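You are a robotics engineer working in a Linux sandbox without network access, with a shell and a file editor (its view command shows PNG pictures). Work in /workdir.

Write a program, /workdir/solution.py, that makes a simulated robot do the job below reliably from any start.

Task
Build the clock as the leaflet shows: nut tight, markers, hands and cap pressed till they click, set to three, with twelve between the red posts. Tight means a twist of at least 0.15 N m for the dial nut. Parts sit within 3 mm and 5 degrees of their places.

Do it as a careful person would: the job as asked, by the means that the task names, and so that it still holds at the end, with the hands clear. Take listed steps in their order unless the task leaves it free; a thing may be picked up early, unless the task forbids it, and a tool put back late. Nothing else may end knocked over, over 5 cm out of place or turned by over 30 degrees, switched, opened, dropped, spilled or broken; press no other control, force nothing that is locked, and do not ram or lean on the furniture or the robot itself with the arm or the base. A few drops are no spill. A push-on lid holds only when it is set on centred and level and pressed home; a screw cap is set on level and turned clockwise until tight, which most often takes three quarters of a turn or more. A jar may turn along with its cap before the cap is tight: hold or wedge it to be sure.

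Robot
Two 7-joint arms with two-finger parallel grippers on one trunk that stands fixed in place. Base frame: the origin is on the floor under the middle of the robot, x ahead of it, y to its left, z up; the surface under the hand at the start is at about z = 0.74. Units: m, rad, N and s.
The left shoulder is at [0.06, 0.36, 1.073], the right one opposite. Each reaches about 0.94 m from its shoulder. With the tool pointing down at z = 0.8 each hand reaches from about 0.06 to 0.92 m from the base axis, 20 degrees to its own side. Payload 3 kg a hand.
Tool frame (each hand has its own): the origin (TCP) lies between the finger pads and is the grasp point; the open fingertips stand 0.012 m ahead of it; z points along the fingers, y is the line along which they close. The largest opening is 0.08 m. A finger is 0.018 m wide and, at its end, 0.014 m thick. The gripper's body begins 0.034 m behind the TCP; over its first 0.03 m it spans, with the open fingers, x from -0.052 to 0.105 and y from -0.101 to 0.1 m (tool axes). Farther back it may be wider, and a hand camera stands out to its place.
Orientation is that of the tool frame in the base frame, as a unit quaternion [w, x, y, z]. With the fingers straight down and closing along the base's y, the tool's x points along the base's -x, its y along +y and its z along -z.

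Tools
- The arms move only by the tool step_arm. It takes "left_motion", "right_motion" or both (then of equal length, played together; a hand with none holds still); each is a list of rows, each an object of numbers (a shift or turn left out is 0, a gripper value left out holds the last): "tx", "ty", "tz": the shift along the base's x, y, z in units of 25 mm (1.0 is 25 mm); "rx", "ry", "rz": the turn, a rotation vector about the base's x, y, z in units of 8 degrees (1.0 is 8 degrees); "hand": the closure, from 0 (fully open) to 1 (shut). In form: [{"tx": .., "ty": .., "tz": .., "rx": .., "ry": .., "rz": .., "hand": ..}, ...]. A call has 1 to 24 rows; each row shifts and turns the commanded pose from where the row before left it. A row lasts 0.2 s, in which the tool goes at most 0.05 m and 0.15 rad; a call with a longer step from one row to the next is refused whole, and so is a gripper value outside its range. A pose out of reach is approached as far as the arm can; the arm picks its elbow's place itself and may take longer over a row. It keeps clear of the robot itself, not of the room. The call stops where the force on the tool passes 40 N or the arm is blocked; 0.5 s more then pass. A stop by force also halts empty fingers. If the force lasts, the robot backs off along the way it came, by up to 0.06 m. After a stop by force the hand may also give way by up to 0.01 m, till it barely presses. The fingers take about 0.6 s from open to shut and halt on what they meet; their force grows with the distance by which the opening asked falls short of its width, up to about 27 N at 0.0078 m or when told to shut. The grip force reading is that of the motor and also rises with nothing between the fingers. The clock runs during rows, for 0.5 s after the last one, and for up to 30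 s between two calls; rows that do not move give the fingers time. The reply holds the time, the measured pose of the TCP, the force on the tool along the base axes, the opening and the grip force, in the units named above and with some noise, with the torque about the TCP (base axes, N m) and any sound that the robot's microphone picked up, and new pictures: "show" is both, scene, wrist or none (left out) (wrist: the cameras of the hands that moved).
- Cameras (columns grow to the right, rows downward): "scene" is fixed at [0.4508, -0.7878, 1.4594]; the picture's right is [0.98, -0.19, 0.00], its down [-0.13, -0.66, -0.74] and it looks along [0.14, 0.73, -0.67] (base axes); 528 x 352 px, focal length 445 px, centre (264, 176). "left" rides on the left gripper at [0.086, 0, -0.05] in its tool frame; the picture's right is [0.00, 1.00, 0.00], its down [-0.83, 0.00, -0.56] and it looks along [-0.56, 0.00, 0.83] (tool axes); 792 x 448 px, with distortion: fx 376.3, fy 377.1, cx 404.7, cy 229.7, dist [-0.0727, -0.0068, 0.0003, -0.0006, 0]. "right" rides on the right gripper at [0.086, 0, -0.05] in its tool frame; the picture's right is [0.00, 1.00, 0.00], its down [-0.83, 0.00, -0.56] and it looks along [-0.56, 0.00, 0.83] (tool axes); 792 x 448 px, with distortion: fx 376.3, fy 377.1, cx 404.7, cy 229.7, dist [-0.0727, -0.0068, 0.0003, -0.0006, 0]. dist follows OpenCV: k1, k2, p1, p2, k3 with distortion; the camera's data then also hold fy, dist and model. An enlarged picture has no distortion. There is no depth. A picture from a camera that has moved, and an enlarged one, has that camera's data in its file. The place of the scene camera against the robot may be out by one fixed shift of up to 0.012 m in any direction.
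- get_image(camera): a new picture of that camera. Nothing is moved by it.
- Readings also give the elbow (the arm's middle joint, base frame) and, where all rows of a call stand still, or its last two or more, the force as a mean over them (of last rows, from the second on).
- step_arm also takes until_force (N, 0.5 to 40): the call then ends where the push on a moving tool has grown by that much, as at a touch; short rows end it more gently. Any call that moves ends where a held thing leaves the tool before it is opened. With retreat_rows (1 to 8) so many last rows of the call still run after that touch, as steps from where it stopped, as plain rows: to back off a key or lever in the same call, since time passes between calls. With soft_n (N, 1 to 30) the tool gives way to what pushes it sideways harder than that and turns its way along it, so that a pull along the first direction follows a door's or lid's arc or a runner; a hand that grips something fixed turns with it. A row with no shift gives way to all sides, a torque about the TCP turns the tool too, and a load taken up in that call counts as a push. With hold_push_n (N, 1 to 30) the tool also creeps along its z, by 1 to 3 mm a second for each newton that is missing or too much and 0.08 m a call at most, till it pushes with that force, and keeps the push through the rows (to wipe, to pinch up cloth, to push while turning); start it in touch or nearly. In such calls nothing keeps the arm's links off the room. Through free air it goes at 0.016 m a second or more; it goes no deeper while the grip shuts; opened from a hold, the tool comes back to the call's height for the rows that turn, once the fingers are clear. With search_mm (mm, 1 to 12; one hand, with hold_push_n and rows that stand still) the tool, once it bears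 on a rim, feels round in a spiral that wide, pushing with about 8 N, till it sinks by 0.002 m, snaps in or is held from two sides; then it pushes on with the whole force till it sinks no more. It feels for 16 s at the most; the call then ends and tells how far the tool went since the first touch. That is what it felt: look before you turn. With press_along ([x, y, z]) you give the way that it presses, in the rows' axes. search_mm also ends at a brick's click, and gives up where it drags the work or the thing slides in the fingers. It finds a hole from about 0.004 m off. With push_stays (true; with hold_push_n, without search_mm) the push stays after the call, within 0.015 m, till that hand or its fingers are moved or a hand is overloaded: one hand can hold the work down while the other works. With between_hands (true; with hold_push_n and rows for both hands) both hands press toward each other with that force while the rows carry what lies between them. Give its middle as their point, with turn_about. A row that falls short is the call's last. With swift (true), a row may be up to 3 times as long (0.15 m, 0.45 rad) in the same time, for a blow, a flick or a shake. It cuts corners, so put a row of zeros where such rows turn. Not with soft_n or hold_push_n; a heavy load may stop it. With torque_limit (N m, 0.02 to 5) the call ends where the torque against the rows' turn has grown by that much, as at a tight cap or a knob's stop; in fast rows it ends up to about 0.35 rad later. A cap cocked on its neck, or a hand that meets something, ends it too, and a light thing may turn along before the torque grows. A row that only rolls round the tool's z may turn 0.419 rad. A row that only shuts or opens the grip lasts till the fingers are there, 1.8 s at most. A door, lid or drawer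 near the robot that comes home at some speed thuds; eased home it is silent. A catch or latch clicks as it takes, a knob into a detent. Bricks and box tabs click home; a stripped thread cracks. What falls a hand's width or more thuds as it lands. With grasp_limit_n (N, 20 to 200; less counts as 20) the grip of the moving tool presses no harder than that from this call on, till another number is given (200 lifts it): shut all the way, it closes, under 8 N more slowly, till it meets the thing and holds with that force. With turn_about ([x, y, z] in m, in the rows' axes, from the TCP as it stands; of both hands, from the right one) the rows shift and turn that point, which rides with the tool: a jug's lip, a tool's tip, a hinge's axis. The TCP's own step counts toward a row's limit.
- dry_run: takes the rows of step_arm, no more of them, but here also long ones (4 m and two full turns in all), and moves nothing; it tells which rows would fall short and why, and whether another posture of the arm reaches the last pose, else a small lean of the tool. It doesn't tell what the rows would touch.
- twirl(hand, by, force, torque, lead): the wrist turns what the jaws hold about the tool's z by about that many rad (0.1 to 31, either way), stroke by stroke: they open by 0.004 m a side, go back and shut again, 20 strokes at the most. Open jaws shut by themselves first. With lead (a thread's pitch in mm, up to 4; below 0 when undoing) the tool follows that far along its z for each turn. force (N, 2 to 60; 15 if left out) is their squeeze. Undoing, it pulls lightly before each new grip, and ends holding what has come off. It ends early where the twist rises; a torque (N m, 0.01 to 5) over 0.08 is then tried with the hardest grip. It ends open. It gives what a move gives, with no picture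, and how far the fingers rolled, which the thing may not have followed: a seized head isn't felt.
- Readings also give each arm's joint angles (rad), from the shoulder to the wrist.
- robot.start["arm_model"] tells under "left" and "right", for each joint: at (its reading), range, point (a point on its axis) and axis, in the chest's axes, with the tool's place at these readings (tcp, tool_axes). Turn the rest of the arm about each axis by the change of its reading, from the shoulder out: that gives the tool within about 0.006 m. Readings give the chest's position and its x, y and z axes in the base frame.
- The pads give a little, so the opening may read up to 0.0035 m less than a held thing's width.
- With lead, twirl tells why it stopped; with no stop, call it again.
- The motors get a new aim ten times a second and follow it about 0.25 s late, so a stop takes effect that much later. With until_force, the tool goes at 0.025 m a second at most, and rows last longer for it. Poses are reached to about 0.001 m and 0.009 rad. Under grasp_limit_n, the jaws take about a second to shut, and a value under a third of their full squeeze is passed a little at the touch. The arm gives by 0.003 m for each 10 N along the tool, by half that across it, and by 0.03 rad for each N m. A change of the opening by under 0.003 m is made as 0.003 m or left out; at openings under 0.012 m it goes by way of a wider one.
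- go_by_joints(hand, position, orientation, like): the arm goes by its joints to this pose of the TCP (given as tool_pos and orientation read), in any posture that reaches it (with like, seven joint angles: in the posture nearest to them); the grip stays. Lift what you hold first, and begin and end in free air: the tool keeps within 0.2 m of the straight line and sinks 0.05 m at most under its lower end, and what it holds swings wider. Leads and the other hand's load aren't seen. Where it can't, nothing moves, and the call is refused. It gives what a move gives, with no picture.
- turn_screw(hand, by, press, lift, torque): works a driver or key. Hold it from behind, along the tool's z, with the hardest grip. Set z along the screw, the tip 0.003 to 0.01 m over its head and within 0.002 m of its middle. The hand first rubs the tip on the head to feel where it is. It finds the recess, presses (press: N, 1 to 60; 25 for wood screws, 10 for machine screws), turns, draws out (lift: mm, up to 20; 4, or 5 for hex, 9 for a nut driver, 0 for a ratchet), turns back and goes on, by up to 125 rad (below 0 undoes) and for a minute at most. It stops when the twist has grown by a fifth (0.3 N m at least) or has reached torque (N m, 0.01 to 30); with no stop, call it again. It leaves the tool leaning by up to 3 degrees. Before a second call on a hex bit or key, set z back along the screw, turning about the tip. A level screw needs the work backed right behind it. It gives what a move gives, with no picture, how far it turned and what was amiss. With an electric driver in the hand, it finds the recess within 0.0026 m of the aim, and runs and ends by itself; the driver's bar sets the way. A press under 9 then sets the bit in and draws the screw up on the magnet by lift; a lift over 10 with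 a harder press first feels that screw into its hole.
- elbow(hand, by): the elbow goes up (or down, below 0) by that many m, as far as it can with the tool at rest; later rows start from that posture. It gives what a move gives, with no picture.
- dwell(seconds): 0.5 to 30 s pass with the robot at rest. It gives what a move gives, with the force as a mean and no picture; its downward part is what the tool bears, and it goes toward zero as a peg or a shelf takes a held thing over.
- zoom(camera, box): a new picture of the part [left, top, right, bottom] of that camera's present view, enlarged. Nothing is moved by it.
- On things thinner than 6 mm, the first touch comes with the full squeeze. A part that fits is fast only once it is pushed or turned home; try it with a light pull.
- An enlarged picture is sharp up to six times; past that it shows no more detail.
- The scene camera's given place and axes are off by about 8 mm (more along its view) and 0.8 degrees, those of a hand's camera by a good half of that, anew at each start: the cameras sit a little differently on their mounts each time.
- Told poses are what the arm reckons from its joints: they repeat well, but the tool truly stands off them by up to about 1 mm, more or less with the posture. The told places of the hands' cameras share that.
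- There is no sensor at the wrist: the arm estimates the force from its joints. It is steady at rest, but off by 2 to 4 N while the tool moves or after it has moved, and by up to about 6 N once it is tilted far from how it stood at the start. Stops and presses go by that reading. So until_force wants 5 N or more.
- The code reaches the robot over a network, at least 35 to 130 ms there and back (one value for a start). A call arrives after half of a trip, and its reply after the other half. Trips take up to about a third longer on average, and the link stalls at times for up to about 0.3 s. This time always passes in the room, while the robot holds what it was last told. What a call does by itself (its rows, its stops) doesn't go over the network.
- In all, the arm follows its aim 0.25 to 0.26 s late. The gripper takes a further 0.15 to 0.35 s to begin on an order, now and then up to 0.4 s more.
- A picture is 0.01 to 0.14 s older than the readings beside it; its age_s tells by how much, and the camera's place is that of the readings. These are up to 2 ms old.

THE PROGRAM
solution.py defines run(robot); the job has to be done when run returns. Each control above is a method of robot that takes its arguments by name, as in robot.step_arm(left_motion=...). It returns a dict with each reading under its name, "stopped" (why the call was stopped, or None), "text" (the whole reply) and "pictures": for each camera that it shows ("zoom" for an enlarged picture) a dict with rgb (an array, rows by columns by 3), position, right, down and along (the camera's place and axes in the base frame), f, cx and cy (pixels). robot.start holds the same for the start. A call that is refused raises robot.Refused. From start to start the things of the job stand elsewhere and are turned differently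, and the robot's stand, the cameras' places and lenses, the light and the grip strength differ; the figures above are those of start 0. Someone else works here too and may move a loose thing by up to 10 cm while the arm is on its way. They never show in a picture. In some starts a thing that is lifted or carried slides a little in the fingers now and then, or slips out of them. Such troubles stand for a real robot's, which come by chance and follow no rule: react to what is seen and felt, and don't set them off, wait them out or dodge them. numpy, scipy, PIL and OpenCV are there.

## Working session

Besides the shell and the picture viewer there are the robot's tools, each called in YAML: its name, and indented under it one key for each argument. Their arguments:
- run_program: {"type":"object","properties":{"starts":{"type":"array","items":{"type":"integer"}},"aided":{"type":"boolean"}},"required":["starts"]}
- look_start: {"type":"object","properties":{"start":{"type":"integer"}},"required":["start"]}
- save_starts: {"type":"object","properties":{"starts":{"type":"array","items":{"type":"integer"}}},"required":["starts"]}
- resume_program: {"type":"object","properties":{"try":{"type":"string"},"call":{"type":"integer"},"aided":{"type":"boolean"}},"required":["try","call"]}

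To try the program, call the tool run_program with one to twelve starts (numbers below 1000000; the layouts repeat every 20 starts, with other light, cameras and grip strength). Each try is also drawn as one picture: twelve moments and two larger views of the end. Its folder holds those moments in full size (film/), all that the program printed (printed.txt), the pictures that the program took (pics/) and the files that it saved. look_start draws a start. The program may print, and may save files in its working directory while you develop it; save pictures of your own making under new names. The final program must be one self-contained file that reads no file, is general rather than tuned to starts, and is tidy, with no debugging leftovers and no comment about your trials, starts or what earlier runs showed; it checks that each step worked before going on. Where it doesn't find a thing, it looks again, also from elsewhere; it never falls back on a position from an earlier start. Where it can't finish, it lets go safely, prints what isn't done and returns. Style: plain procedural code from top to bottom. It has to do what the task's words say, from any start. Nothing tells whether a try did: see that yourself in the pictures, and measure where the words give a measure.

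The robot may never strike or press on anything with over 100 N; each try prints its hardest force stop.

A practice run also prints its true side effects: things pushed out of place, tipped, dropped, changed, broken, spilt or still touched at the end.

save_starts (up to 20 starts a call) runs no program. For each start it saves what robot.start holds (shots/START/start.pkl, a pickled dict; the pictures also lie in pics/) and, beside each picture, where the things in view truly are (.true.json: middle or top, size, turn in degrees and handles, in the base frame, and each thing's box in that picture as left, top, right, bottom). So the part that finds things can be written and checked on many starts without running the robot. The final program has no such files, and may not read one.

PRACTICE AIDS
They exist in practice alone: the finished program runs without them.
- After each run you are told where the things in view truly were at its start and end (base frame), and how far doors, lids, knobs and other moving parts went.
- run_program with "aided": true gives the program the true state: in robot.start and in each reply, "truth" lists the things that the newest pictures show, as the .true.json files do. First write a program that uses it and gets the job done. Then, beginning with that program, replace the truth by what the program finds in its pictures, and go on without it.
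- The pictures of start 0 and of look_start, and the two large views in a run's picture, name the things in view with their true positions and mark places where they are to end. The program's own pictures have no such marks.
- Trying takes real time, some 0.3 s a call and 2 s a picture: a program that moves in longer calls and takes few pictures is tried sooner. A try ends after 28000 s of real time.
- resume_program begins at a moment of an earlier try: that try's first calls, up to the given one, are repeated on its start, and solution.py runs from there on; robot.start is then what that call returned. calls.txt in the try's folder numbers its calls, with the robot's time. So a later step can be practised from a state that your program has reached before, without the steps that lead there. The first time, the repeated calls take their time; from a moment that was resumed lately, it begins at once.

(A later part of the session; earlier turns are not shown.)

run_program:
  starts: [186,192,194,197,198,199]

```text
start 186: the program ran to its end; ended at 1573 s after 1092 calls; force stops 0; side effects: none; picture: runs/066_start186/film.png
truly, at the start (base frame, m): clock cradle middle [0.517, -0.105, 0.772], turned 169.0 degrees; clock movement middle [0.373, -0.293, 0.779], turned -98.0 degrees; rubber washer middle [0.51, 0.214, 0.758], turned -90.0 degrees; poured panel middle [0.523, -0.375, 0.792], turned -98.0 degrees; brass washer middle [0.51, 0.16, 0.757], turned -90.0 degrees; dial nut middle [0.51, 0.105, 0.753], turned -90.0 degrees; large marker middle [0.355, 0.214, 0.761], turned -90.0 degrees; small marker middle [0.399, 0.214, 0.761], turned -90.0 degrees; small marker middle [0.399, 0.168, 0.761], turned -90.0 degrees; large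 marker middle [0.355, 0.168, 0.761], turned -90.0 degrees; small marker middle [0.399, 0.122, 0.761], turned -90.0 degrees; small marker middle [0.399, 0.076, 0.761], turned -90.0 degrees; large marker middle [0.355, 0.122, 0.761], turned -90.0 degrees; small marker middle [0.443, 0.214, 0.761], turned -90.0 degrees; small marker middle [0.443, 0.168, 0.761], turned -90.0 degrees; large marker middle [0.355, 0.076, 0.761], turned -90.0 degrees
truly, at the end (base frame, m): clock cradle middle [0.516, -0.107, 0.772], turned 169.0 degrees; rubber washer middle [0.516, -0.107, 0.792], turned -114.0 degrees; poured panel middle [0.516, -0.106, 0.797], turned -101.0 degrees; brass washer middle [0.516, -0.106, 0.801], turned -131.0 degrees; dial nut middle [0.516, -0.107, 0.807], turned -142.0 degrees; large marker middle [0.588, -0.119, 0.802], turned -90.0 degrees; small marker middle [0.468, -0.161, 0.802], turned -90.0 degrees; small marker middle [0.46, -0.058, 0.802], turned -82.0 degrees; large marker middle [0.502, -0.178, 0.802], turned -90.0 degrees; small marker middle [0.447, -0.13, 0.802], turned -90.0 degrees; small marker middle [0.571, -0.153, 0.802], turned -91.0 degrees; large marker middle [0.444, -0.092, 0.802], turned -90.0 degrees; small marker middle [0.585, -0.082, 0.802], turned -90.0 degrees; small marker middle [0.563, -0.05, 0.802], turned -89.0 degrees; large marker middle [0.529, -0.034, 0.802], turned -90.0 degrees; small marker middle [0.492, -0.037, 0.802], turned -90.0 degrees
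movement: injected in take_movement
movement: the cradle is not where it was
rubber washer: injected in over_shaft
panel: the cradle is not where it was
dial nut: injected in measure_part
dial nut: injected in over_shaft
large marker 4: injected in over_hole
small marker 7: injected in measure_part
small marker 8: the small marker slipped out of the fingers
hour hand: injected in over_shaft
hour hand: the panel is not where it was
minute hand: injected in measure_dial

start 192: the program ran to its end; ended at 1560 s after 1143 calls; force stops 0; side effects: none; picture: runs/066_start192/film.png
truly, at the start (base frame, m): clock cradle middle [0.592, -0.118, 0.772], turned -174.0 degrees; clock movement middle [0.438, -0.507, 0.77], turned -91.0 degrees; rubber washer middle [0.616, 0.2, 0.758], turned -94.0 degrees; poured panel middle [0.63, -0.365, 0.792], turned -90.0 degrees; brass washer middle [0.612, 0.146, 0.757], turned -94.0 degrees; dial nut middle [0.608, 0.091, 0.753], turned -94.0 degrees; large marker middle [0.461, 0.211, 0.761], turned -94.0 degrees; small marker middle [0.505, 0.208, 0.761], turned -94.0 degrees; small marker middle [0.502, 0.162, 0.761], turned -94.0 degrees; large marker middle [0.458, 0.165, 0.761], turned -94.0 degrees; small marker middle [0.498, 0.116, 0.761], turned -94.0 degrees; small marker middle [0.495, 0.07, 0.761], turned -94.0 degrees; large marker middle [0.454, 0.119, 0.761], turned -94.0 degrees; small marker middle [0.549, 0.205, 0.761], turned -94.0 degrees; small marker middle [0.546, 0.159, 0.761], turned -94.0 degrees; large marker middle [0.451, 0.073, 0.761], turned -94.0 degrees
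truly, at the end (base frame, m): clock cradle middle [0.591, -0.119, 0.772], turned -174.0 degrees; rubber washer middle [0.592, -0.118, 0.792], turned -97.0 degrees; poured panel middle [0.591, -0.118, 0.797], turned -84.0 degrees; brass washer middle [0.591, -0.118, 0.801], turned -92.0 degrees; dial nut middle [0.591, -0.119, 0.807], turned -87.0 degrees; large marker middle [0.664, -0.11, 0.802], turned -94.0 degrees; small marker middle [0.548, -0.059, 0.802], turned -94.0 degrees; small marker middle [0.532, -0.161, 0.802], turned -94.0 degrees; large marker middle [0.599, -0.19, 0.802], turned -94.0 degrees; small marker middle [0.525, -0.088, 0.802], turned -95.0 degrees; small marker middle [0.621, -0.051, 0.802], turned -64.0 degrees; large marker middle [0.519, -0.126, 0.802], turned -94.0 degrees; small marker middle [0.65, -0.075, 0.802], turned -97.0 degrees; small marker middle [0.658, -0.147, 0.802], turned -94.0 degrees; large marker middle [0.583, -0.045, 0.802], turned -94.0 degrees; small marker middle [0.635, -0.177, 0.802], turned -87.0 degrees
movement: injected in measure_movement
movement: the cradle is not where it was
rubber washer: injected in over_shaft
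panel: the cradle is not where it was
dial nut: injected in measure_part
dial nut: injected in over_shaft
large marker 4: injected in over_hole
small marker 2: the small marker is not to be made out in the fingers
small marker 7: injected in measure_part
hour hand: injected in examine
minute hand: injected in measure_part

start 194: the program ran to its end; ended at 1481 s after 1092 calls; force stops 0; side effects: none; picture: runs/066_start194/film.png
truly, at the start (base frame, m): clock cradle middle [0.593, -0.047, 0.772], turned -89.0 degrees; clock movement middle [0.373, -0.304, 0.78], turned -90.0 degrees; rubber washer middle [0.56, 0.264, 0.758], turned -90.0 degrees; poured panel middle [0.584, -0.327, 0.792], turned -89.0 degrees; brass washer middle [0.56, 0.21, 0.757], turned -90.0 degrees; dial nut middle [0.546, 0.164, 0.753], turned 83.0 degrees; large marker middle [0.405, 0.264, 0.761], turned -90.0 degrees; small marker middle [0.449, 0.264, 0.761], turned -90.0 degrees; small marker middle [0.449, 0.218, 0.761], turned -90.0 degrees; large marker middle [0.405, 0.218, 0.761], turned -90.0 degrees; small marker middle [0.449, 0.172, 0.761], turned -90.0 degrees; small marker middle [0.449, 0.126, 0.761], turned -90.0 degrees; large marker middle [0.405, 0.172, 0.761], turned -90.0 degrees; small marker middle [0.493, 0.264, 0.761], turned -90.0 degrees; small marker middle [0.493, 0.218, 0.761], turned -90.0 degrees; large marker middle [0.405, 0.126, 0.761], turned -90.0 degrees
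truly, at the end (base frame, m): clock cradle middle [0.591, -0.046, 0.772], turned -89.0 degrees; rubber washer middle [0.591, -0.046, 0.792], turned -92.0 degrees; poured panel middle [0.591, -0.045, 0.797], turned -89.0 degrees; brass washer middle [0.59, -0.046, 0.801], turned -91.0 degrees; dial nut middle [0.59, -0.046, 0.807], turned 62.0 degrees; large marker middle [0.664, -0.043, 0.802], turned -90.0 degrees; small marker middle [0.626, 0.019, 0.802], turned -90.0 degrees; small marker middle [0.553, 0.017, 0.802], turned -89.0 degrees; large marker middle [0.593, -0.118, 0.802], turned -90.0 degrees; small marker middle [0.529, -0.083, 0.802], turned -90.0 degrees; small marker middle [0.527, -0.01, 0.802], turned -90.0 degrees; large marker middle [0.589, 0.028, 0.802], turned -89.0 degrees; small marker middle [0.629, -0.107, 0.802], turned -89.0 degrees; small marker middle [0.653, -0.007, 0.802], turned -90.0 degrees; large marker middle [0.518, -0.047, 0.802], turned -90.0 degrees; small marker middle [0.655, -0.08, 0.802], turned -90.0 degrees
movement: injected in take_movement
movement: the cradle is not where it was
rubber washer: injected in over_shaft
panel: the cradle is not where it was
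dial nut: injected in measure_part
dial nut: injected in over_shaft
large marker 4: injected in over_hole
small marker 2: the small marker is not to be made out in the fingers
small marker 7: injected in measure_part
hour hand: injected in measure_part
minute hand: injected in measure_dial

start 197: the program ran to its end; ended at 1433 s after 1086 calls; force stops 1, the hardest at 40 N; side effects: none; picture: runs/066_start197/film.png
truly, at the start (base frame, m): clock cradle middle [0.627, 0.01, 0.772], turned -89.0 degrees; clock movement middle [0.462, -0.237, 0.779], turned -77.0 degrees; rubber washer middle [0.61, 0.314, 0.758], turned -90.0 degrees; poured panel middle [0.632, -0.258, 0.792], turned -77.0 degrees; brass washer middle [0.61, 0.26, 0.757], turned -90.0 degrees; dial nut middle [0.61, 0.205, 0.753], turned -90.0 degrees; large marker middle [0.455, 0.314, 0.761], turned -90.0 degrees; small marker middle [0.499, 0.314, 0.761], turned -90.0 degrees; small marker middle [0.499, 0.268, 0.761], turned -90.0 degrees; large marker middle [0.455, 0.268, 0.761], turned -90.0 degrees; small marker middle [0.499, 0.222, 0.761], turned -90.0 degrees; small marker middle [0.499, 0.176, 0.761], turned -90.0 degrees; large marker middle [0.455, 0.222, 0.761], turned -90.0 degrees; small marker middle [0.543, 0.314, 0.761], turned -90.0 degrees; small marker middle [0.543, 0.268, 0.761], turned -90.0 degrees; large marker middle [0.455, 0.176, 0.761], turned -90.0 degrees
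truly, at the end (base frame, m): clock cradle middle [0.625, 0.009, 0.772], turned -89.0 degrees; clock movement middle [0.634, 0.01, 0.804], turned -89.0 degrees; rubber washer middle [0.624, 0.01, 0.792], turned -111.0 degrees; poured panel middle [0.624, 0.01, 0.797], turned -89.0 degrees; brass washer middle [0.625, 0.01, 0.801], turned -83.0 degrees; dial nut middle [0.624, 0.01, 0.807], turned -161.0 degrees; large marker middle [0.625, -0.063, 0.802], turned -91.0 degrees; small marker middle [0.589, -0.054, 0.802], turned -89.0 degrees; small marker middle [0.587, 0.072, 0.802], turned -90.0 degrees; large marker middle [0.697, 0.011, 0.802], turned -91.0 degrees; small marker middle [0.56, 0.045, 0.802], turned -98.0 degrees; small marker middle [0.661, -0.053, 0.802], turned -100.0 degrees; large marker middle [0.623, 0.083, 0.802], turned -90.0 degrees; small marker middle [0.688, -0.026, 0.802], turned -90.0 degrees; small marker middle [0.66, 0.073, 0.802], turned -90.0 degrees; large marker middle [0.551, 0.009, 0.802], turned -89.0 degrees
movement: injected in take_movement
movement: the cradle is not where it was
rubber washer: injected in over_shaft
panel: the cradle is not where it was
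brass washer: injected in measure_part
brass washer: injected in over_shaft
large marker 2: injected in measure_part
large marker 2: injected in part_at
small marker 3: injected in part_at
hour hand: injected in measure_dial

start 198: the program ran to its end; ended at 1510 s after 1068 calls; force stops 0; side effects: none; picture: runs/066_start198/film.png
truly, at the start (base frame, m): clock cradle middle [0.572, -0.076, 0.772], turned 103.0 degrees; clock movement middle [0.439, -0.326, 0.779], turned -21.0 degrees; rubber washer middle [0.622, 0.247, 0.758], turned -91.0 degrees; poured panel middle [0.633, -0.341, 0.792], turned -81.0 degrees; brass washer middle [0.621, 0.193, 0.757], turned -91.0 degrees; dial nut middle [0.62, 0.138, 0.753], turned -91.0 degrees; large marker middle [0.467, 0.25, 0.761], turned -91.0 degrees; small marker middle [0.511, 0.249, 0.761], turned -91.0 degrees; small marker middle [0.51, 0.203, 0.761], turned -91.0 degrees; large marker middle [0.466, 0.204, 0.761], turned -91.0 degrees; small marker middle [0.509, 0.157, 0.761], turned -91.0 degrees; small marker middle [0.508, 0.111, 0.761], turned -91.0 degrees; large marker middle [0.465, 0.158, 0.761], turned -91.0 degrees; small marker middle [0.555, 0.248, 0.761], turned -91.0 degrees; small marker middle [0.554, 0.202, 0.761], turned -91.0 degrees; large marker middle [0.464, 0.112, 0.761], turned -91.0 degrees
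truly, at the end (base frame, m): clock cradle middle [0.57, -0.076, 0.772], turned 104.0 degrees; clock movement middle [0.561, -0.079, 0.804], turned 104.0 degrees; rubber washer middle [0.57, -0.077, 0.792], turned -93.0 degrees; poured panel middle [0.57, -0.077, 0.797], turned -76.0 degrees; brass washer middle [0.57, -0.077, 0.801], turned -90.0 degrees; dial nut middle [0.57, -0.077, 0.807], turned -108.0 degrees; large marker middle [0.641, -0.059, 0.802], turned -91.0 degrees; small marker middle [0.517, -0.127, 0.802], turned -90.0 degrees; small marker middle [0.519, -0.024, 0.802], turned -91.0 degrees; large marker middle [0.587, -0.147, 0.802], turned -91.0 degrees; small marker middle [0.5, -0.056, 0.802], turned -91.0 degrees; small marker middle [0.55, -0.147, 0.802], turned -60.0 degrees; large marker middle [0.553, -0.006, 0.802], turned -90.0 degrees; small marker middle [0.64, -0.097, 0.802], turned -91.0 degrees; small marker middle [0.621, -0.129, 0.802], turned -90.0 degrees; large marker middle [0.499, -0.094, 0.802], turned -76.0 degrees
movement: injected in take_movement
movement: the cradle is not where it was
rubber washer: injected in over_shaft
panel: the cradle is not where it was
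dial nut: injected in measure_part
dial nut: injected in measure_dial
large marker 4: injected in measure_part
small marker 6: injected in over_hole
hour hand: injected in over_shaft
minute hand: injected in over_shaft
minute hand: the panel is not where it was
cap: injected in measure_dial

start 199: the program ran to its end; ended at 1479 s after 1086 calls; force stops 0; side effects: none; picture: runs/066_start199/film.png
truly, at the start (base frame, m): clock cradle middle [0.49, -0.11, 0.772], turned -90.0 degrees; clock movement middle [0.345, -0.303, 0.779], turned -4.0 degrees; rubber washer middle [0.533, 0.217, 0.758], turned -91.0 degrees; poured panel middle [0.535, -0.396, 0.792], turned -96.0 degrees; brass washer middle [0.532, 0.163, 0.757], turned -91.0 degrees; dial nut middle [0.532, 0.108, 0.753], turned -91.0 degrees; large marker middle [0.378, 0.219, 0.761], turned -91.0 degrees; small marker middle [0.422, 0.218, 0.761], turned -91.0 degrees; small marker middle [0.422, 0.172, 0.761], turned -91.0 degrees; large marker middle [0.378, 0.173, 0.761], turned -91.0 degrees; small marker middle [0.421, 0.126, 0.761], turned -91.0 degrees; small marker middle [0.42, 0.08, 0.761], turned -91.0 degrees; large marker middle [0.377, 0.127, 0.761], turned -91.0 degrees; small marker middle [0.466, 0.218, 0.761], turned -91.0 degrees; small marker middle [0.466, 0.172, 0.761], turned -91.0 degrees; large marker middle [0.376, 0.081, 0.761], turned -91.0 degrees
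truly, at the end (base frame, m): clock cradle middle [0.487, -0.11, 0.772], turned -90.0 degrees; rubber washer middle [0.488, -0.111, 0.792], turned -115.0 degrees; poured panel middle [0.488, -0.11, 0.797], turned -90.0 degrees; brass washer middle [0.487, -0.11, 0.801], turned -93.0 degrees; dial nut middle [0.488, -0.11, 0.807], turned -112.0 degrees; large marker middle [0.561, -0.11, 0.802], turned -90.0 degrees; small marker middle [0.524, -0.047, 0.802], turned -90.0 degrees; small marker middle [0.451, -0.047, 0.802], turned -90.0 degrees; large marker middle [0.488, -0.183, 0.802], turned -90.0 degrees; small marker middle [0.424, -0.074, 0.802], turned -91.0 degrees; small marker middle [0.451, -0.173, 0.802], turned -45.0 degrees; large marker middle [0.415, -0.11, 0.802], turned -102.0 degrees; small marker middle [0.551, -0.146, 0.802], turned -90.0 degrees; small marker middle [0.524, -0.173, 0.802], turned -91.0 degrees; large marker middle [0.487, -0.037, 0.802], turned -76.0 degrees; small marker middle [0.424, -0.147, 0.802], turned -90.0 degrees
movement: injected in take_movement
movement: the movement slipped out of the fingers
movement: the cradle is not where it was
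rubber washer: injected in over_shaft
panel: the cradle is not where it was
brass washer: the panel is not where it was
small marker 4: injected in measure_part
hour hand: injected in measure_dial
```

```bash
cd /workdir; cat dev/final.sh; cat dev/build.sh; cat dev/r.sh; ls runs | tail -20; wc -l dev/p*.py
```

```text
#!/bin/bash
# builds the clean final program into $1 (default solution.py)
cd /workdir
cat $(ls dev/p[0-9]*.py | LC_ALL=C sort) | grep -v '^ *print(f\?"   ' > ${1:-solution.py}
python3 dev/lint.py ${1:-solution.py}
#!/bin/bash
# usage: build.sh [LAST] [RESUME_DIR STEP]
cd /workdir
R=None; [ -n "$2" ] && R="('$2',$3)"
{ cat $(ls dev/p[0-9]*.py | LC_ALL=C sort); [ -f dev/x.py ] && cat dev/x.py; echo; echo "LAST=${1:-None}; RESUME=$R; VERBOSE=${V:-0}; KEEP=${K:-1}; CHAOS=${C:-0}; SEED=${S:-0}; MIDAIR=${M:-0}"; cat dev/hook.py; } > solution.py
python3 -m pyflakes solution.py 2>/dev/null | grep -v "redefinition\|imported but" ; python3 -m py_compile solution.py
[ -n "$2" ] && grep "== step $3 " runs/$2/log.txt
true
#!/bin/bash
# r.sh NNN : one line per run of a batch
for d in /workdir/runs/$1_*; do f=$d/log.txt
echo "$(basename $d): last $(grep '^== step' $f | tail -1 | cut -d' ' -f3) snaps $(grep -o snap $f | wc -l) pops $(grep -c 'pop' $f) 40N $(grep -c 'at 40 N' $f) top $(grep -c 'top press' $f) blades $(grep '   blade' $f | awk '{printf "%s ", $2}') minfinal $(grep '   final' $f | awk '{print $3}' | sort -n | head -1) twist $(grep '   twist' $f | awk '{printf "%s/%s ", $2,$3}')"
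done
062_start179
063_start180
063_start181
063_start182
063_start183
064_start184
064_start185
064_start186
064_start187
064_start188
064_start189
064_start190
064_start191
065_start186
066_start186
066_start192
066_start194
066_start197
066_start198
066_start199
   417 dev/p1_base.py
   351 dev/p2_vision.py
   287 dev/p3_find.py
   200 dev/p4_handle.py
   158 dev/p5_movement.py
   411 dev/p6_parts.py
   318 dev/p6b_mount.py
   212 dev/p7_panel.py
    96 dev/p9_run.py
  2450 total
```

```bash
cd /workdir; dev/r.sh 066 2>&1 | cut -c1-220 | head -150
```

```text
066_start186: last 23 snaps 15 pops 0 40N 0 top 3 blades 1.2 -0.1 1.3 -1.5  minfinal 0.79 twist -2.2/True 
066_start192: last 23 snaps 15 pops 0 40N 0 top 2 blades 1.2 -0.0 1.4 -1.0  minfinal 0.76 twist -2.0/True 
066_start194: last 23 snaps 15 pops 0 40N 0 top 2 blades -1.1 -0.8 -1.8 -0.8  minfinal 0.81 twist -2.4/True 
066_start197: last 23 snaps 15 pops 0 40N 1 top 5 blades -0.8 -0.5 -1.3 -0.1  minfinal 0.8 twist -0.4/True 
066_start198: last 23 snaps 15 pops 0 40N 0 top 4 blades -0.3 0.3 0.6 0.9  minfinal 0.82 twist -1.9/True 
066_start199: last 23 snaps 15 pops 0 40N 0 top 3 blades -0.6 -0.2 -0.9 -0.4  minfinal 0.8 twist -2.6/True 
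```

```bash
cd /workdir; for d in runs/066_*; do echo "== $d"; grep -nE 'leant|thud|passed its limit|EY0.4[4-9]|GAVE|Traceback|not done|Not done' $d/log.txt | cut -c1-200 | head -12; done; cat dev/hook.py
```

```text
== runs/066_start186
== runs/066_start192
== runs/066_start194
== runs/066_start197
647:  #799 t1079 step_arm 1{'hand': 1.0}  l [500.6 313.2 772.2] F[ 0. -2. -1.] w15.5  stopped in row 1 (left hand): the force on the tool passed its limit at 40 N (the readings are from after the stop
== runs/066_start198
== runs/066_start199


# ================= DEV HOOK =================
import pickle as _pk, os as _os, time as _time, traceback as _tb, builtins as _bi, re as _re
_log = open('log.txt', 'w')
np.set_printoptions(suppress=True, precision=2, linewidth=200)
def print(*a):
    _bi.print(*a, file=_log, flush=True)
    if str(a[0]).startswith(('Trouble', 'Warning')): _bi.print(str(a[0]).replace('Trouble with the ', '')[:110])
class _Rob:
    def __init__(s, r): s.r = r; s.n = 0; s.ey = 0; s.h = 'left'; s.start = r.start; s.Refused = r.Refused
    def __getattr__(s, name):
        f = getattr(s.r, name)
        def g(**k):
            s.n += 1
            rep = f(**k)
            if 'truth' in rep: s.truth = rep['truth']
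            if name != 'zoom':
                h = k.get('hand') or ('left' if 'left_motion' in k else 'right' if 'right_motion' in k else getattr(s, 'h', 'left')); s.h = h
                opts = {a: b for a, b in k.items() if not a.endswith('_motion')}
                s.ey = max(s.ey, rep['left_elbow'][1]); opts = {a: b for a, b in opts.items() if a not in ('hand', 'position', 'orientation', 'like', 'grasp_limit_n')}
                if name == 'go_by_joints': opts = np.array(rep[h + '_joint angles'])
                rows = k.get(h + '_motion', [])
                extra = _re.sub(r'stops so far: \d+, the hardest at \d+ N', '', ' '.join(l for l in rep['text'].split('\n') if not _re.match(r'(left_|right_|time|chest|\w+ joints allow)', l)))
                hs = HANDS if 'left_motion' in k and 'right_motion' in k or name == 'dwell' and getattr(W, 'two', 0) else [h]
                if name != 'dwell' or VERBOSE: print(f"  #{s.n} t{rep['time']:.0f} {name} {len(rows)}{rows[0] if len(rows)==1 and 'hand' in rows[0] else ''} {opts if len(opts) else ''}", *[f"{h[0]} {np.array(rep[h+'_tool_pos'])*1000} F{np.round(rep[h+'_contact_force'],0)} w{rep[h+'_grip_width']*1000:.1f}" + (f" EY{rep['left_elbow'][1]:.2f} {np.array(rep['left_joint angles'])}" if h == 'left' and rep['left_elbow'][1] > 0.395 else '') for h in hs], extra[:400])
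            return rep
        return g
_fit, _cv, _wv, _pics = fit, close_view, wide_view, []
def _flush():
    while _pics:
        n, v = _pics.pop(0)
        im = np.clip(np.exp(v.shade) - 16, 0, 255).astype('u1')[..., ::-1].copy()
        im[v.clear == 0] = im[v.clear == 0] * 0.75 + 20
        for k, (o, p, seen) in enumerate(list(v.marks.values())[-14:]):
            if getattr(o, 'func', None) is held_outline: o = partial(round_outline, *o.args)
            for q in traced(v, o, p)[1]:
                if np.abs(q).max() < 5000: cv2.circle(im, (int(q[0] * 16), int(q[1] * 16)), 20, (255, 255, 0) if seen > .6 else (0, 0, 255), -1, cv2.LINE_AA, 4)
            if k < 4: cv2.putText(im, f'{seen:.2f}', (5, 60 + 25 * k), 0, .8, (0, 255, 255), 2)
        cv2.putText(im, f'#{n}', (5, 28), 0, 1, (0, 255, 0), 2)
        cv2.imwrite(f'v{n:04d}.jpg', im)
        if KEEP:
            u = SimpleNamespace(**vars(v)); u.rgb = cv2.imencode('.png', np.clip(np.exp(v.shade) - 15.5, 0, 255).astype('u1'))[1]; u.clear = cv2.imencode('.png', v.clear)[1]
            u.fields = {}; u.marks = {k: m[1:] for k, m in v.marks.items()}; del u.shade; _pk.dump(u, open(f'v{n:04d}.pkl', 'wb'))
def fit(views, outline, pose, doubt, reach=MM, in_view=0.5):
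    p, seen = _fit(views, outline, pose, doubt, reach, in_view)
    for v in views:
        if hasattr(v, 'marks'): v.marks[(getattr(getattr(outline, 'func', outline), '__name__', '').replace('case', 'movement'), *np.round(p[:2, 3] * 40))] = (outline, p, seen)
    return p, seen
def _keep(v):
    if len(_pics) > 6: keep = _pics[-5:]; del _pics[-5:]; _flush(); _pics.extend(keep)
    v.marks = {}; _pics.append((W.robot.n, v)); return v
_rng = None
def close_view(*a, **k):
    global _rng
    v = _keep(_cv(*a, **k))
    if CHAOS and W.attempt < 2:
        if _rng is None: _rng = np.random.default_rng(int(abs(W.lens['left'].f) * 1e4) + SEED)
        p = CHAOS * (0.3 if 7 <= _step <= 18 else 1) * (0.5 if W.attempt else 1) * (0.3 if _step < 2 else 1)
        u = _rng.random(); who = _tb.extract_stack()[-2].name
        if who in ('panel_in_hands',) and not MIDAIR: return v
        if u < p:
            print('   CHAOS blank', who); v.shade = cv2.GaussianBlur(v.shade, (0, 0), 30)
        elif u < 2 * p:
            print('   CHAOS raise', who); raise Trouble('injected in ' + who)
    return v
def wide_view(*a, **k): return _keep(_wv(*a, **k))
def _save(i):
    d = {k: v for k, v in vars(W).items() if k != 'robot'}
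    d['examined'] = None
    d['views'] = [SimpleNamespace(**{**vars(v), 'fields': {}, 'marks': {}, 'shade': v.shade.astype('f2')}) for v in W.views[-6:]]
    _pk.dump((W.robot.n, d), open(f'ck{i}.pkl', 'wb'))
def run(robot):
    global _step
    rob = _Rob(robot); first = 0; t0 = _time.time()
    if RESUME:
        first = RESUME[1]; rob.n, d = _pk.load(open(f'/workdir/runs/{RESUME[0]}/ck{first}.pkl', 'rb')); vars(W).update(d); W.robot = rob; W.examined = None; W.leaflet = getattr(W, 'leaflet', None); W.panel_carried = first > 4; W.failed_grips = []; W.pushed = getattr(W, 'pushed', 0.0)
        for v in W.views: v.shade = v.shade.astype('f4')
    else:
        begin(rob)
    try:
        for i, (name, step) in list(enumerate(STEPS))[first:LAST]:
            if not W.settled: rest()
            _step = i
            _save(i); print(f'== step {i} {name} call {rob.n} real {_time.time()-t0:.0f} elbow y {rob.ey:.2f}'); rob.ey = 0
            if not persist(name, step): _bi.print('GAVE UP', name); break
        if LAST is None: stand_back()
        rest(); _save(i + 1); print(f'== step {i+1} end call {rob.n}')
    except Exception:
        print(_tb.format_exc()[-900:]); _bi.print('FAILED')
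    _flush()
```

```bash
cd /workdir; dev/final.sh tmp/final_v2.py; wc -l tmp/final_v2.py; C=0.07 S=1 K=0 dev/build.sh; tail -n +1 dev/p9_run.py
```

```text
unused globals: []
unused local blade_outline {'eye'}
unused local hole_outline {'eye'}
unused local guides_outline {'eye'}
unused local leaflet_outline {'eye'}
W one-sided: {}
2421 lines; longest 130 ; over 130: []
2420 tmp/final_v2.py


# ---------------------------------------------------------------- the job

def lift_hands():
    """Takes both hands up; one that holds nothing opens first."""
    rest()
    for hand in HANDS:
        follow_wrist(hand)
        if W.aim[hand][2] < W.table + CARRY - 3 * MM and (W.held is None or W.held.hand != hand):
            set_jaws(hand, min(opening(hand) + 8 * MM, FULL_OPENING))
        rise(hand)
        if np.abs(W.aim[hand][4:]).max() > 30 * DEG:
            move(hand, roomy(hand, pose_at(W.aim[hand][:3], W.aim[hand][3])))


def regroup():
    """After a trouble: the hands up, and a fresh look at where the clock stands."""
    W.views.clear()
    lift_hands()
    if W.cradle is not None:
        measure_cradle(W.held.hand if W.held else hand_for(W.cradle[:3, 3] + 0.1 * UP))


def inspect_clock():
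    """Checks from above that the markers and the cap are in their places and that the hands show three o'clock."""
    view = view_dial(hand_for(shaft_point(SHAFT[-1][1])), (np.array([0, 20, -20]) + (0, 40, -40)[W.attempt % 3]) * DEG)
    for name, foot in [(hole_kind(hour), hole_point(hour)) for hour in range(12)] + [("cap", seat_point("cap"))]:
        part = PARTS[name]
        score = search([view], partial(round_outline, part), [upright(foot + part.height * UP)], 2 * MM, 0.5 * MM)[1]
        print("   final", name[:3], round(score, 2))
        if score < 0.35:
            raise Trouble(f"a {name} is not in its place")
    for name, hour in HOURS.items():
        error = abs(blade_error(view, name))
        print(f"The {name} is {error / DEG:.1f} degrees off {hour}.")
        if error > 5 * DEG:
            raise Trouble(f"the {name} does not point to {hour}")


def troubles():
    """What may end an attempt. The last two arise when a picture leaves nothing to fit or no pose is left to choose from."""
    return Trouble, W.robot.Refused, ValueError, IndexError


def persist(name, step):
    """Tries a step until it has worked. Returns whether it has."""
    W.clicked = False
    for W.attempt in range(6):
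        try:
            if W.attempt:
                regroup()
            step()
            return True
        except troubles() as trouble:
            print(f"Trouble with the {name}: {trouble}")
    return False


STEPS = [("right camera's calibration", partial(calibrate, "right")),
         ("left camera's calibration", partial(calibrate, "left")),
         ("movement", seat_movement),
         ("rubber washer", partial(fit_washer, "rubber washer")),
         ("panel", seat_panel),
         ("brass washer", partial(fit_washer, "brass washer")),
         ("dial nut", tighten_nut),
         *[(f"large marker {count + 1}", partial(set_marker, "large marker")) for count in range(4)],
         *[(f"small marker {count + 1}", partial(set_marker, "small marker")) for count in range(8)],
         ("hour hand", partial(fit_hand, "hour hand", "right")),
         ("minute hand", partial(fit_hand, "minute hand", "left")),
         ("cap", fit_cap),
         ("last look at the clock", inspect_clock)]


def stand_back():
    """Sets down what a hand may still hold, and takes both hands away from the clock."""
    def free_hand():
        if W.held is not None and W.held.name == "movement":
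            touch_down(W.held.hand, W.table + FINGERTIP + CASE_HEIGHT, step=4 * MM)
            let_go()
        elif W.held is not None:
            set_down()

    for action in (free_hand, free_hand, lift_hands, partial(park, "left"), partial(park, "right")):
        try:
            action()
        except troubles() as trouble:
            print(f"Trouble in standing back: {trouble}")


def run(robot):
    begin(robot)
    undone = [name for name, _ in dropwhile(lambda step: persist(*step), STEPS)]
    stand_back()
    print("Not done: " + ", ".join(undone) if undone else "The clock is built and set to three.")
```

run_program:
  starts: [193,195,196,200,201,202]

```text
start 193: the program ran to its end; ended at 1276 s after 882 calls; force stops 0; side effects: none; picture: runs/067_start193/film.png
truly, at the start (base frame, m): clock cradle middle [0.586, -0.086, 0.772], turned -89.0 degrees; clock movement middle [0.442, -0.317, 0.779], turned -46.0 degrees; rubber washer middle [0.61, 0.214, 0.758], turned -90.0 degrees; poured panel middle [0.63, -0.365, 0.792], turned -90.0 degrees; brass washer middle [0.61, 0.16, 0.757], turned -90.0 degrees; dial nut middle [0.625, 0.101, 0.753], turned 153.0 degrees; large marker middle [0.455, 0.214, 0.761], turned -90.0 degrees; small marker middle [0.499, 0.214, 0.761], turned -90.0 degrees; small marker middle [0.499, 0.168, 0.761], turned -90.0 degrees; large marker middle [0.455, 0.168, 0.761], turned -90.0 degrees; small marker middle [0.499, 0.122, 0.761], turned -90.0 degrees; small marker middle [0.499, 0.076, 0.761], turned -90.0 degrees; large marker middle [0.455, 0.122, 0.761], turned -90.0 degrees; small marker middle [0.543, 0.214, 0.761], turned -90.0 degrees; small marker middle [0.543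, 0.168, 0.761], turned -90.0 degrees; large marker middle [0.455, 0.076, 0.761], turned -90.0 degrees
truly, at the end (base frame, m): clock cradle middle [0.585, -0.086, 0.772], turned -89.0 degrees; clock movement middle [0.595, -0.086, 0.804], turned -89.0 degrees; rubber washer middle [0.586, -0.087, 0.792], turned -92.0 degrees; poured panel middle [0.586, -0.086, 0.797], turned -89.0 degrees; brass washer middle [0.585, -0.086, 0.801], turned 179.0 degrees; dial nut middle [0.585, -0.087, 0.807], turned -170.0 degrees; large marker middle [0.658, -0.085, 0.802], turned -90.0 degrees; small marker middle [0.621, -0.022, 0.802], turned -66.0 degrees; small marker middle [0.648, -0.049, 0.802], turned -90.0 degrees; large marker middle [0.587, -0.159, 0.802], turned -90.0 degrees; small marker middle [0.522, -0.05, 0.802], turned -90.0 degrees; small marker middle [0.548, -0.023, 0.802], turned -45.0 degrees; large marker middle [0.513, -0.087, 0.802], turned -90.0 degrees; small marker middle [0.623, -0.149, 0.802], turned -90.0 degrees; small marker middle [0.55, -0.15, 0.802], turned -90.0 degrees; large marker middle [0.584, -0.013, 0.802], turned -78.0 degrees
movement: injected in measure_held_movement
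movement: injected in cradle_view
dial nut: injected in measure_part
dial nut: the panel is not where it was
small marker 5: injected in measure_dial
hour hand: injected in over_shaft

start 195: the program ran to its end; ended at 1406 s after 967 calls; force stops 0; side effects: none; picture: runs/067_start195/film.png
truly, at the start (base frame, m): clock cradle middle [0.603, -0.171, 0.772], turned 88.0 degrees; clock movement middle [0.477, -0.346, 0.779], turned -90.0 degrees; rubber washer middle [0.622, 0.212, 0.758], turned -86.0 degrees; poured panel middle [0.638, -0.405, 0.792], turned -90.0 degrees; brass washer middle [0.626, 0.158, 0.757], turned -86.0 degrees; dial nut middle [0.63, 0.103, 0.753], turned -86.0 degrees; large marker middle [0.468, 0.201, 0.761], turned -86.0 degrees; small marker middle [0.512, 0.204, 0.761], turned -86.0 degrees; small marker middle [0.515, 0.158, 0.761], turned -86.0 degrees; large marker middle [0.471, 0.155, 0.761], turned -86.0 degrees; small marker middle [0.518, 0.112, 0.761], turned -86.0 degrees; small marker middle [0.521, 0.066, 0.761], turned -86.0 degrees; large marker middle [0.474, 0.109, 0.761], turned -86.0 degrees; small marker middle [0.555, 0.207, 0.761], turned -86.0 degrees; small marker middle [0.559, 0.161, 0.761], turned -86.0 degrees; large marker middle [0.477, 0.063, 0.761], turned -86.0 degrees
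truly, at the end (base frame, m): clock cradle middle [0.6, -0.172, 0.772], turned 88.0 degrees; clock movement middle [0.591, -0.171, 0.804], turned 87.0 degrees; rubber washer middle [0.601, -0.171, 0.792], turned -91.0 degrees; poured panel middle [0.6, -0.172, 0.797], turned -92.0 degrees; brass washer middle [0.6, -0.172, 0.801], turned -86.0 degrees; dial nut middle [0.601, -0.172, 0.807], turned -110.0 degrees; large marker middle [0.527, -0.17, 0.802], turned -85.0 degrees; small marker middle [0.566, -0.108, 0.802], turned -86.0 degrees; small marker middle [0.538, -0.134, 0.802], turned -85.0 degrees; large marker middle [0.602, -0.099, 0.802], turned -86.0 degrees; small marker middle [0.562, -0.234, 0.802], turned -86.0 degrees; small marker middle [0.639, -0.11, 0.802], turned -86.0 degrees; large marker middle [0.598, -0.245, 0.802], turned -85.0 degrees; small marker middle [0.662, -0.211, 0.802], turned -85.0 degrees; small marker middle [0.635, -0.236, 0.802], turned -86.0 degrees; large marker middle [0.673, -0.174, 0.802], turned -84.0 degrees
movement: injected in measure_held_movement
movement: injected in cradle_view
dial nut: injected in measure_part
dial nut: the panel is not where it was
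small marker 5: injected in measure_part
hour hand: injected in measure_part
cap: injected in over_shaft
last look at the clock: injected in measure_dial

start 196: the program ran to its end; ended at 1243 s after 881 calls; force stops 2, the hardest at 40 N; side effects: none; picture: runs/067_start196/film.png
truly, at the start (base frame, m): clock cradle middle [0.523, -0.06, 0.772], turned -171.0 degrees; clock movement middle [0.442, -0.298, 0.779], turned -100.0 degrees; rubber washer middle [0.56, 0.264, 0.758], turned -90.0 degrees; poured panel middle [0.59, -0.385, 0.792], turned -100.0 degrees; brass washer middle [0.56, 0.21, 0.757], turned -90.0 degrees; dial nut middle [0.56, 0.155, 0.753], turned -90.0 degrees; large marker middle [0.405, 0.264, 0.761], turned -90.0 degrees; small marker middle [0.449, 0.264, 0.761], turned -90.0 degrees; small marker middle [0.449, 0.218, 0.761], turned -90.0 degrees; large marker middle [0.405, 0.218, 0.761], turned -90.0 degrees; small marker middle [0.449, 0.172, 0.761], turned -90.0 degrees; small marker middle [0.449, 0.126, 0.761], turned -90.0 degrees; large marker middle [0.405, 0.172, 0.761], turned -90.0 degrees; small marker middle [0.493, 0.264, 0.761], turned -90.0 degrees; small marker middle [0.493, 0.218, 0.761], turned -90.0 degrees; large marker middle [0.405, 0.126, 0.761], turned -90.0 degrees
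truly, at the end (base frame, m): clock cradle middle [0.522, -0.058, 0.772], turned -171.0 degrees; clock movement middle [0.523, -0.067, 0.804], turned -172.0 degrees; rubber washer middle [0.522, -0.057, 0.792], turned -94.0 degrees; poured panel middle [0.522, -0.058, 0.797], turned -81.0 degrees; brass washer middle [0.522, -0.058, 0.801], turned -90.0 degrees; dial nut middle [0.522, -0.058, 0.807], turned -83.0 degrees; large marker middle [0.594, -0.046, 0.802], turned -90.0 degrees; small marker middle [0.496, -0.126, 0.802], turned -90.0 degrees; small marker middle [0.547, 0.011, 0.802], turned -90.0 degrees; large marker middle [0.533, -0.13, 0.802], turned -90.0 degrees; small marker middle [0.453, -0.032, 0.802], turned -90.0 degrees; small marker middle [0.465, -0.104, 0.802], turned -44.0 degrees; large marker middle [0.51, 0.014, 0.802], turned -90.0 degrees; small marker middle [0.59, -0.084, 0.802], turned -90.0 degrees; small marker middle [0.568, -0.114, 0.802], turned -90.0 degrees; large marker middle [0.449, -0.069, 0.802], turned -75.0 degrees
movement: injected in measure_held_movement
movement: injected in cradle_view
dial nut: injected in measure_part
dial nut: the panel is not where it was
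small marker 5: injected in measure_dial
minute hand: injected in measure_part

start 200: the program ran to its end; ended at 1273 s after 952 calls; force stops 1, the hardest at 40 N; side effects: none; picture: runs/067_start200/film.png
truly, at the start (base frame, m): clock cradle middle [0.66, -0.115, 0.772], turned -81.0 degrees; clock movement middle [0.485, -0.291, 0.779], turned 26.0 degrees; rubber washer middle [0.664, 0.209, 0.758], turned -87.0 degrees; poured panel middle [0.685, -0.371, 0.792], turned -92.0 degrees; brass washer middle [0.667, 0.155, 0.757], turned -87.0 degrees; dial nut middle [0.67, 0.1, 0.753], turned -87.0 degrees; large marker middle [0.51, 0.201, 0.761], turned -87.0 degrees; small marker middle [0.554, 0.203, 0.761], turned -87.0 degrees; small marker middle [0.556, 0.157, 0.761], turned -87.0 degrees; large marker middle [0.512, 0.155, 0.761], turned -87.0 degrees; small marker middle [0.558, 0.111, 0.761], turned -87.0 degrees; small marker middle [0.561, 0.065, 0.761], turned -87.0 degrees; large marker middle [0.514, 0.109, 0.761], turned -87.0 degrees; small marker middle [0.597, 0.205, 0.761], turned -87.0 degrees; small marker middle [0.6, 0.159, 0.761], turned -87.0 degrees; large marker middle [0.517, 0.063, 0.761], turned -87.0 degrees
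truly, at the end (base frame, m): clock cradle middle [0.659, -0.114, 0.772], turned -80.0 degrees; clock movement middle [0.67, -0.113, 0.804], turned -80.0 degrees; rubber washer middle [0.66, -0.116, 0.792], turned -88.0 degrees; poured panel middle [0.66, -0.115, 0.797], turned -80.0 degrees; brass washer middle [0.66, -0.115, 0.801], turned 153.0 degrees; dial nut middle [0.66, -0.115, 0.807], turned -89.0 degrees; large marker middle [0.647, -0.043, 0.802], turned -86.0 degrees; small marker middle [0.591, -0.089, 0.802], turned -87.0 degrees; small marker middle [0.613, -0.059, 0.802], turned -87.0 degrees; large marker middle [0.588, -0.127, 0.802], turned -86.0 degrees; small marker middle [0.706, -0.171, 0.802], turned -86.0 degrees; small marker middle [0.716, -0.068, 0.802], turned -57.0 degrees; large marker middle [0.672, -0.187, 0.802], turned -86.0 degrees; small marker middle [0.685, -0.046, 0.802], turned -87.0 degrees; small marker middle [0.604, -0.161, 0.802], turned -87.0 degrees; large marker middle [0.732, -0.102, 0.802], turned -87.0 degrees
movement: injected in measure_held_movement
movement: injected in cradle_view
brass washer: injected in part_at
brass washer: the panel is not where it was
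dial nut: injected in measure_part
small marker 1: injected in measure_part
minute hand: injected in measure_part

start 201: the program ran to its end; ended at 1257 s after 952 calls; force stops 0; side effects: none; picture: runs/067_start201/film.png
truly, at the start (base frame, m): clock cradle middle [0.484, -0.016, 0.772], turned 10.0 degrees; clock movement middle [0.415, -0.238, 0.779], turned -87.0 degrees; rubber washer middle [0.548, 0.3, 0.758], turned -91.0 degrees; poured panel middle [0.586, -0.303, 0.792], turned -86.0 degrees; brass washer middle [0.547, 0.246, 0.757], turned -91.0 degrees; dial nut middle [0.546, 0.191, 0.753], turned -91.0 degrees; large marker middle [0.393, 0.303, 0.761], turned -91.0 degrees; small marker middle [0.437, 0.302, 0.761], turned -91.0 degrees; small marker middle [0.436, 0.256, 0.761], turned -91.0 degrees; large marker middle [0.392, 0.257, 0.761], turned -91.0 degrees; small marker middle [0.436, 0.21, 0.761], turned -91.0 degrees; small marker middle [0.435, 0.164, 0.761], turned -91.0 degrees; large marker middle [0.392, 0.211, 0.761], turned -91.0 degrees; small marker middle [0.481, 0.301, 0.761], turned -91.0 degrees; small marker middle [0.48, 0.255, 0.761], turned -91.0 degrees; large marker middle [0.391, 0.165, 0.761], turned -91.0 degrees
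truly, at the end (base frame, m): clock cradle middle [0.484, -0.017, 0.772], turned 10.0 degrees; rubber washer middle [0.484, -0.017, 0.792], turned -94.0 degrees; poured panel middle [0.483, -0.017, 0.797], turned -80.0 degrees; brass washer middle [0.483, -0.017, 0.801], turned -92.0 degrees; dial nut middle [0.483, -0.017, 0.807], turned -143.0 degrees; large marker middle [0.496, -0.089, 0.802], turned -91.0 degrees; small marker middle [0.539, 0.03, 0.802], turned -91.0 degrees; small marker middle [0.428, -0.064, 0.802], turned -99.0 degrees; large marker middle [0.555, -0.004, 0.802], turned -91.0 degrees; small marker middle [0.436, 0.039, 0.802], turned -91.0 degrees; small marker middle [0.415, 0.008, 0.802], turned -46.0 degrees; large marker middle [0.411, -0.03, 0.802], turned -104.0 degrees; small marker middle [0.552, -0.042, 0.802], turned -91.0 degrees; small marker middle [0.53, -0.073, 0.802], turned -91.0 degrees; large marker middle [0.47, 0.055, 0.802], turned -61.0 degrees; small marker middle [0.459, -0.086, 0.802], turned -116.0 degrees
movement: injected in measure_held_movement
movement: injected in cradle_view
dial nut: injected in measure_part
dial nut: the panel is not where it was
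small marker 5: injected in measure_part
hour hand: injected in measure_part
cap: injected in over_shaft
last look at the clock: injected in measure_dial

start 202: the program ran to its end; ended at 1382 s after 982 calls; force stops 0; side effects: none; picture: runs/067_start202/film.png
truly, at the start (base frame, m): clock cradle middle [0.593, -0.065, 0.772], turned 83.0 degrees; clock movement middle [0.432, -0.261, 0.779], turned 56.0 degrees; rubber washer middle [0.62, 0.252, 0.758], turned -93.0 degrees; poured panel middle [0.63, -0.315, 0.792], turned -90.0 degrees; brass washer middle [0.616, 0.198, 0.757], turned -93.0 degrees; dial nut middle [0.613, 0.143, 0.753], turned -93.0 degrees; large marker middle [0.465, 0.261, 0.761], turned -93.0 degrees; small marker middle [0.509, 0.258, 0.761], turned -93.0 degrees; small marker middle [0.506, 0.212, 0.761], turned -93.0 degrees; large marker middle [0.462, 0.215, 0.761], turned -93.0 degrees; small marker middle [0.503, 0.167, 0.761], turned -93.0 degrees; small marker middle [0.501, 0.121, 0.761], turned -93.0 degrees; large marker middle [0.459, 0.169, 0.761], turned -93.0 degrees; small marker middle [0.553, 0.256, 0.761], turned -93.0 degrees; small marker middle [0.55, 0.21, 0.761], turned -93.0 degrees; large marker middle [0.457, 0.123, 0.761], turned -93.0 degrees
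truly, at the end (base frame, m): clock cradle middle [0.591, -0.066, 0.772], turned 83.0 degrees; rubber washer middle [0.591, -0.066, 0.792], turned -95.0 degrees; poured panel middle [0.591, -0.066, 0.797], turned -97.0 degrees; brass washer middle [0.591, -0.066, 0.801], turned -94.0 degrees; dial nut middle [0.591, -0.066, 0.807], turned -58.0 degrees; large marker middle [0.664, -0.074, 0.802], turned -95.0 degrees; small marker middle [0.524, -0.095, 0.802], turned -93.0 degrees; small marker middle [0.563, 0.001, 0.802], turned -94.0 degrees; large marker middle [0.583, -0.138, 0.802], turned -95.0 degrees; small marker middle [0.548, -0.124, 0.802], turned -94.0 degrees; small marker middle [0.533, -0.022, 0.802], turned -63.0 degrees; large marker middle [0.6, 0.007, 0.802], turned -95.0 degrees; small marker middle [0.659, -0.037, 0.802], turned -94.0 degrees; small marker middle [0.62, -0.133, 0.802], turned -94.0 degrees; large marker middle [0.519, -0.057, 0.802], turned -95.0 degrees; small marker middle [0.65, -0.109, 0.802], turned -94.0 degrees
movement: injected in measure_held_movement
movement: injected in cradle_view
dial nut: injected in measure_part
dial nut: the panel is not where it was
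small marker 5: injected in measure_part
hour hand: injected in measure_part
cap: injected in over_shaft
last look at the clock: injected in measure_dial
```

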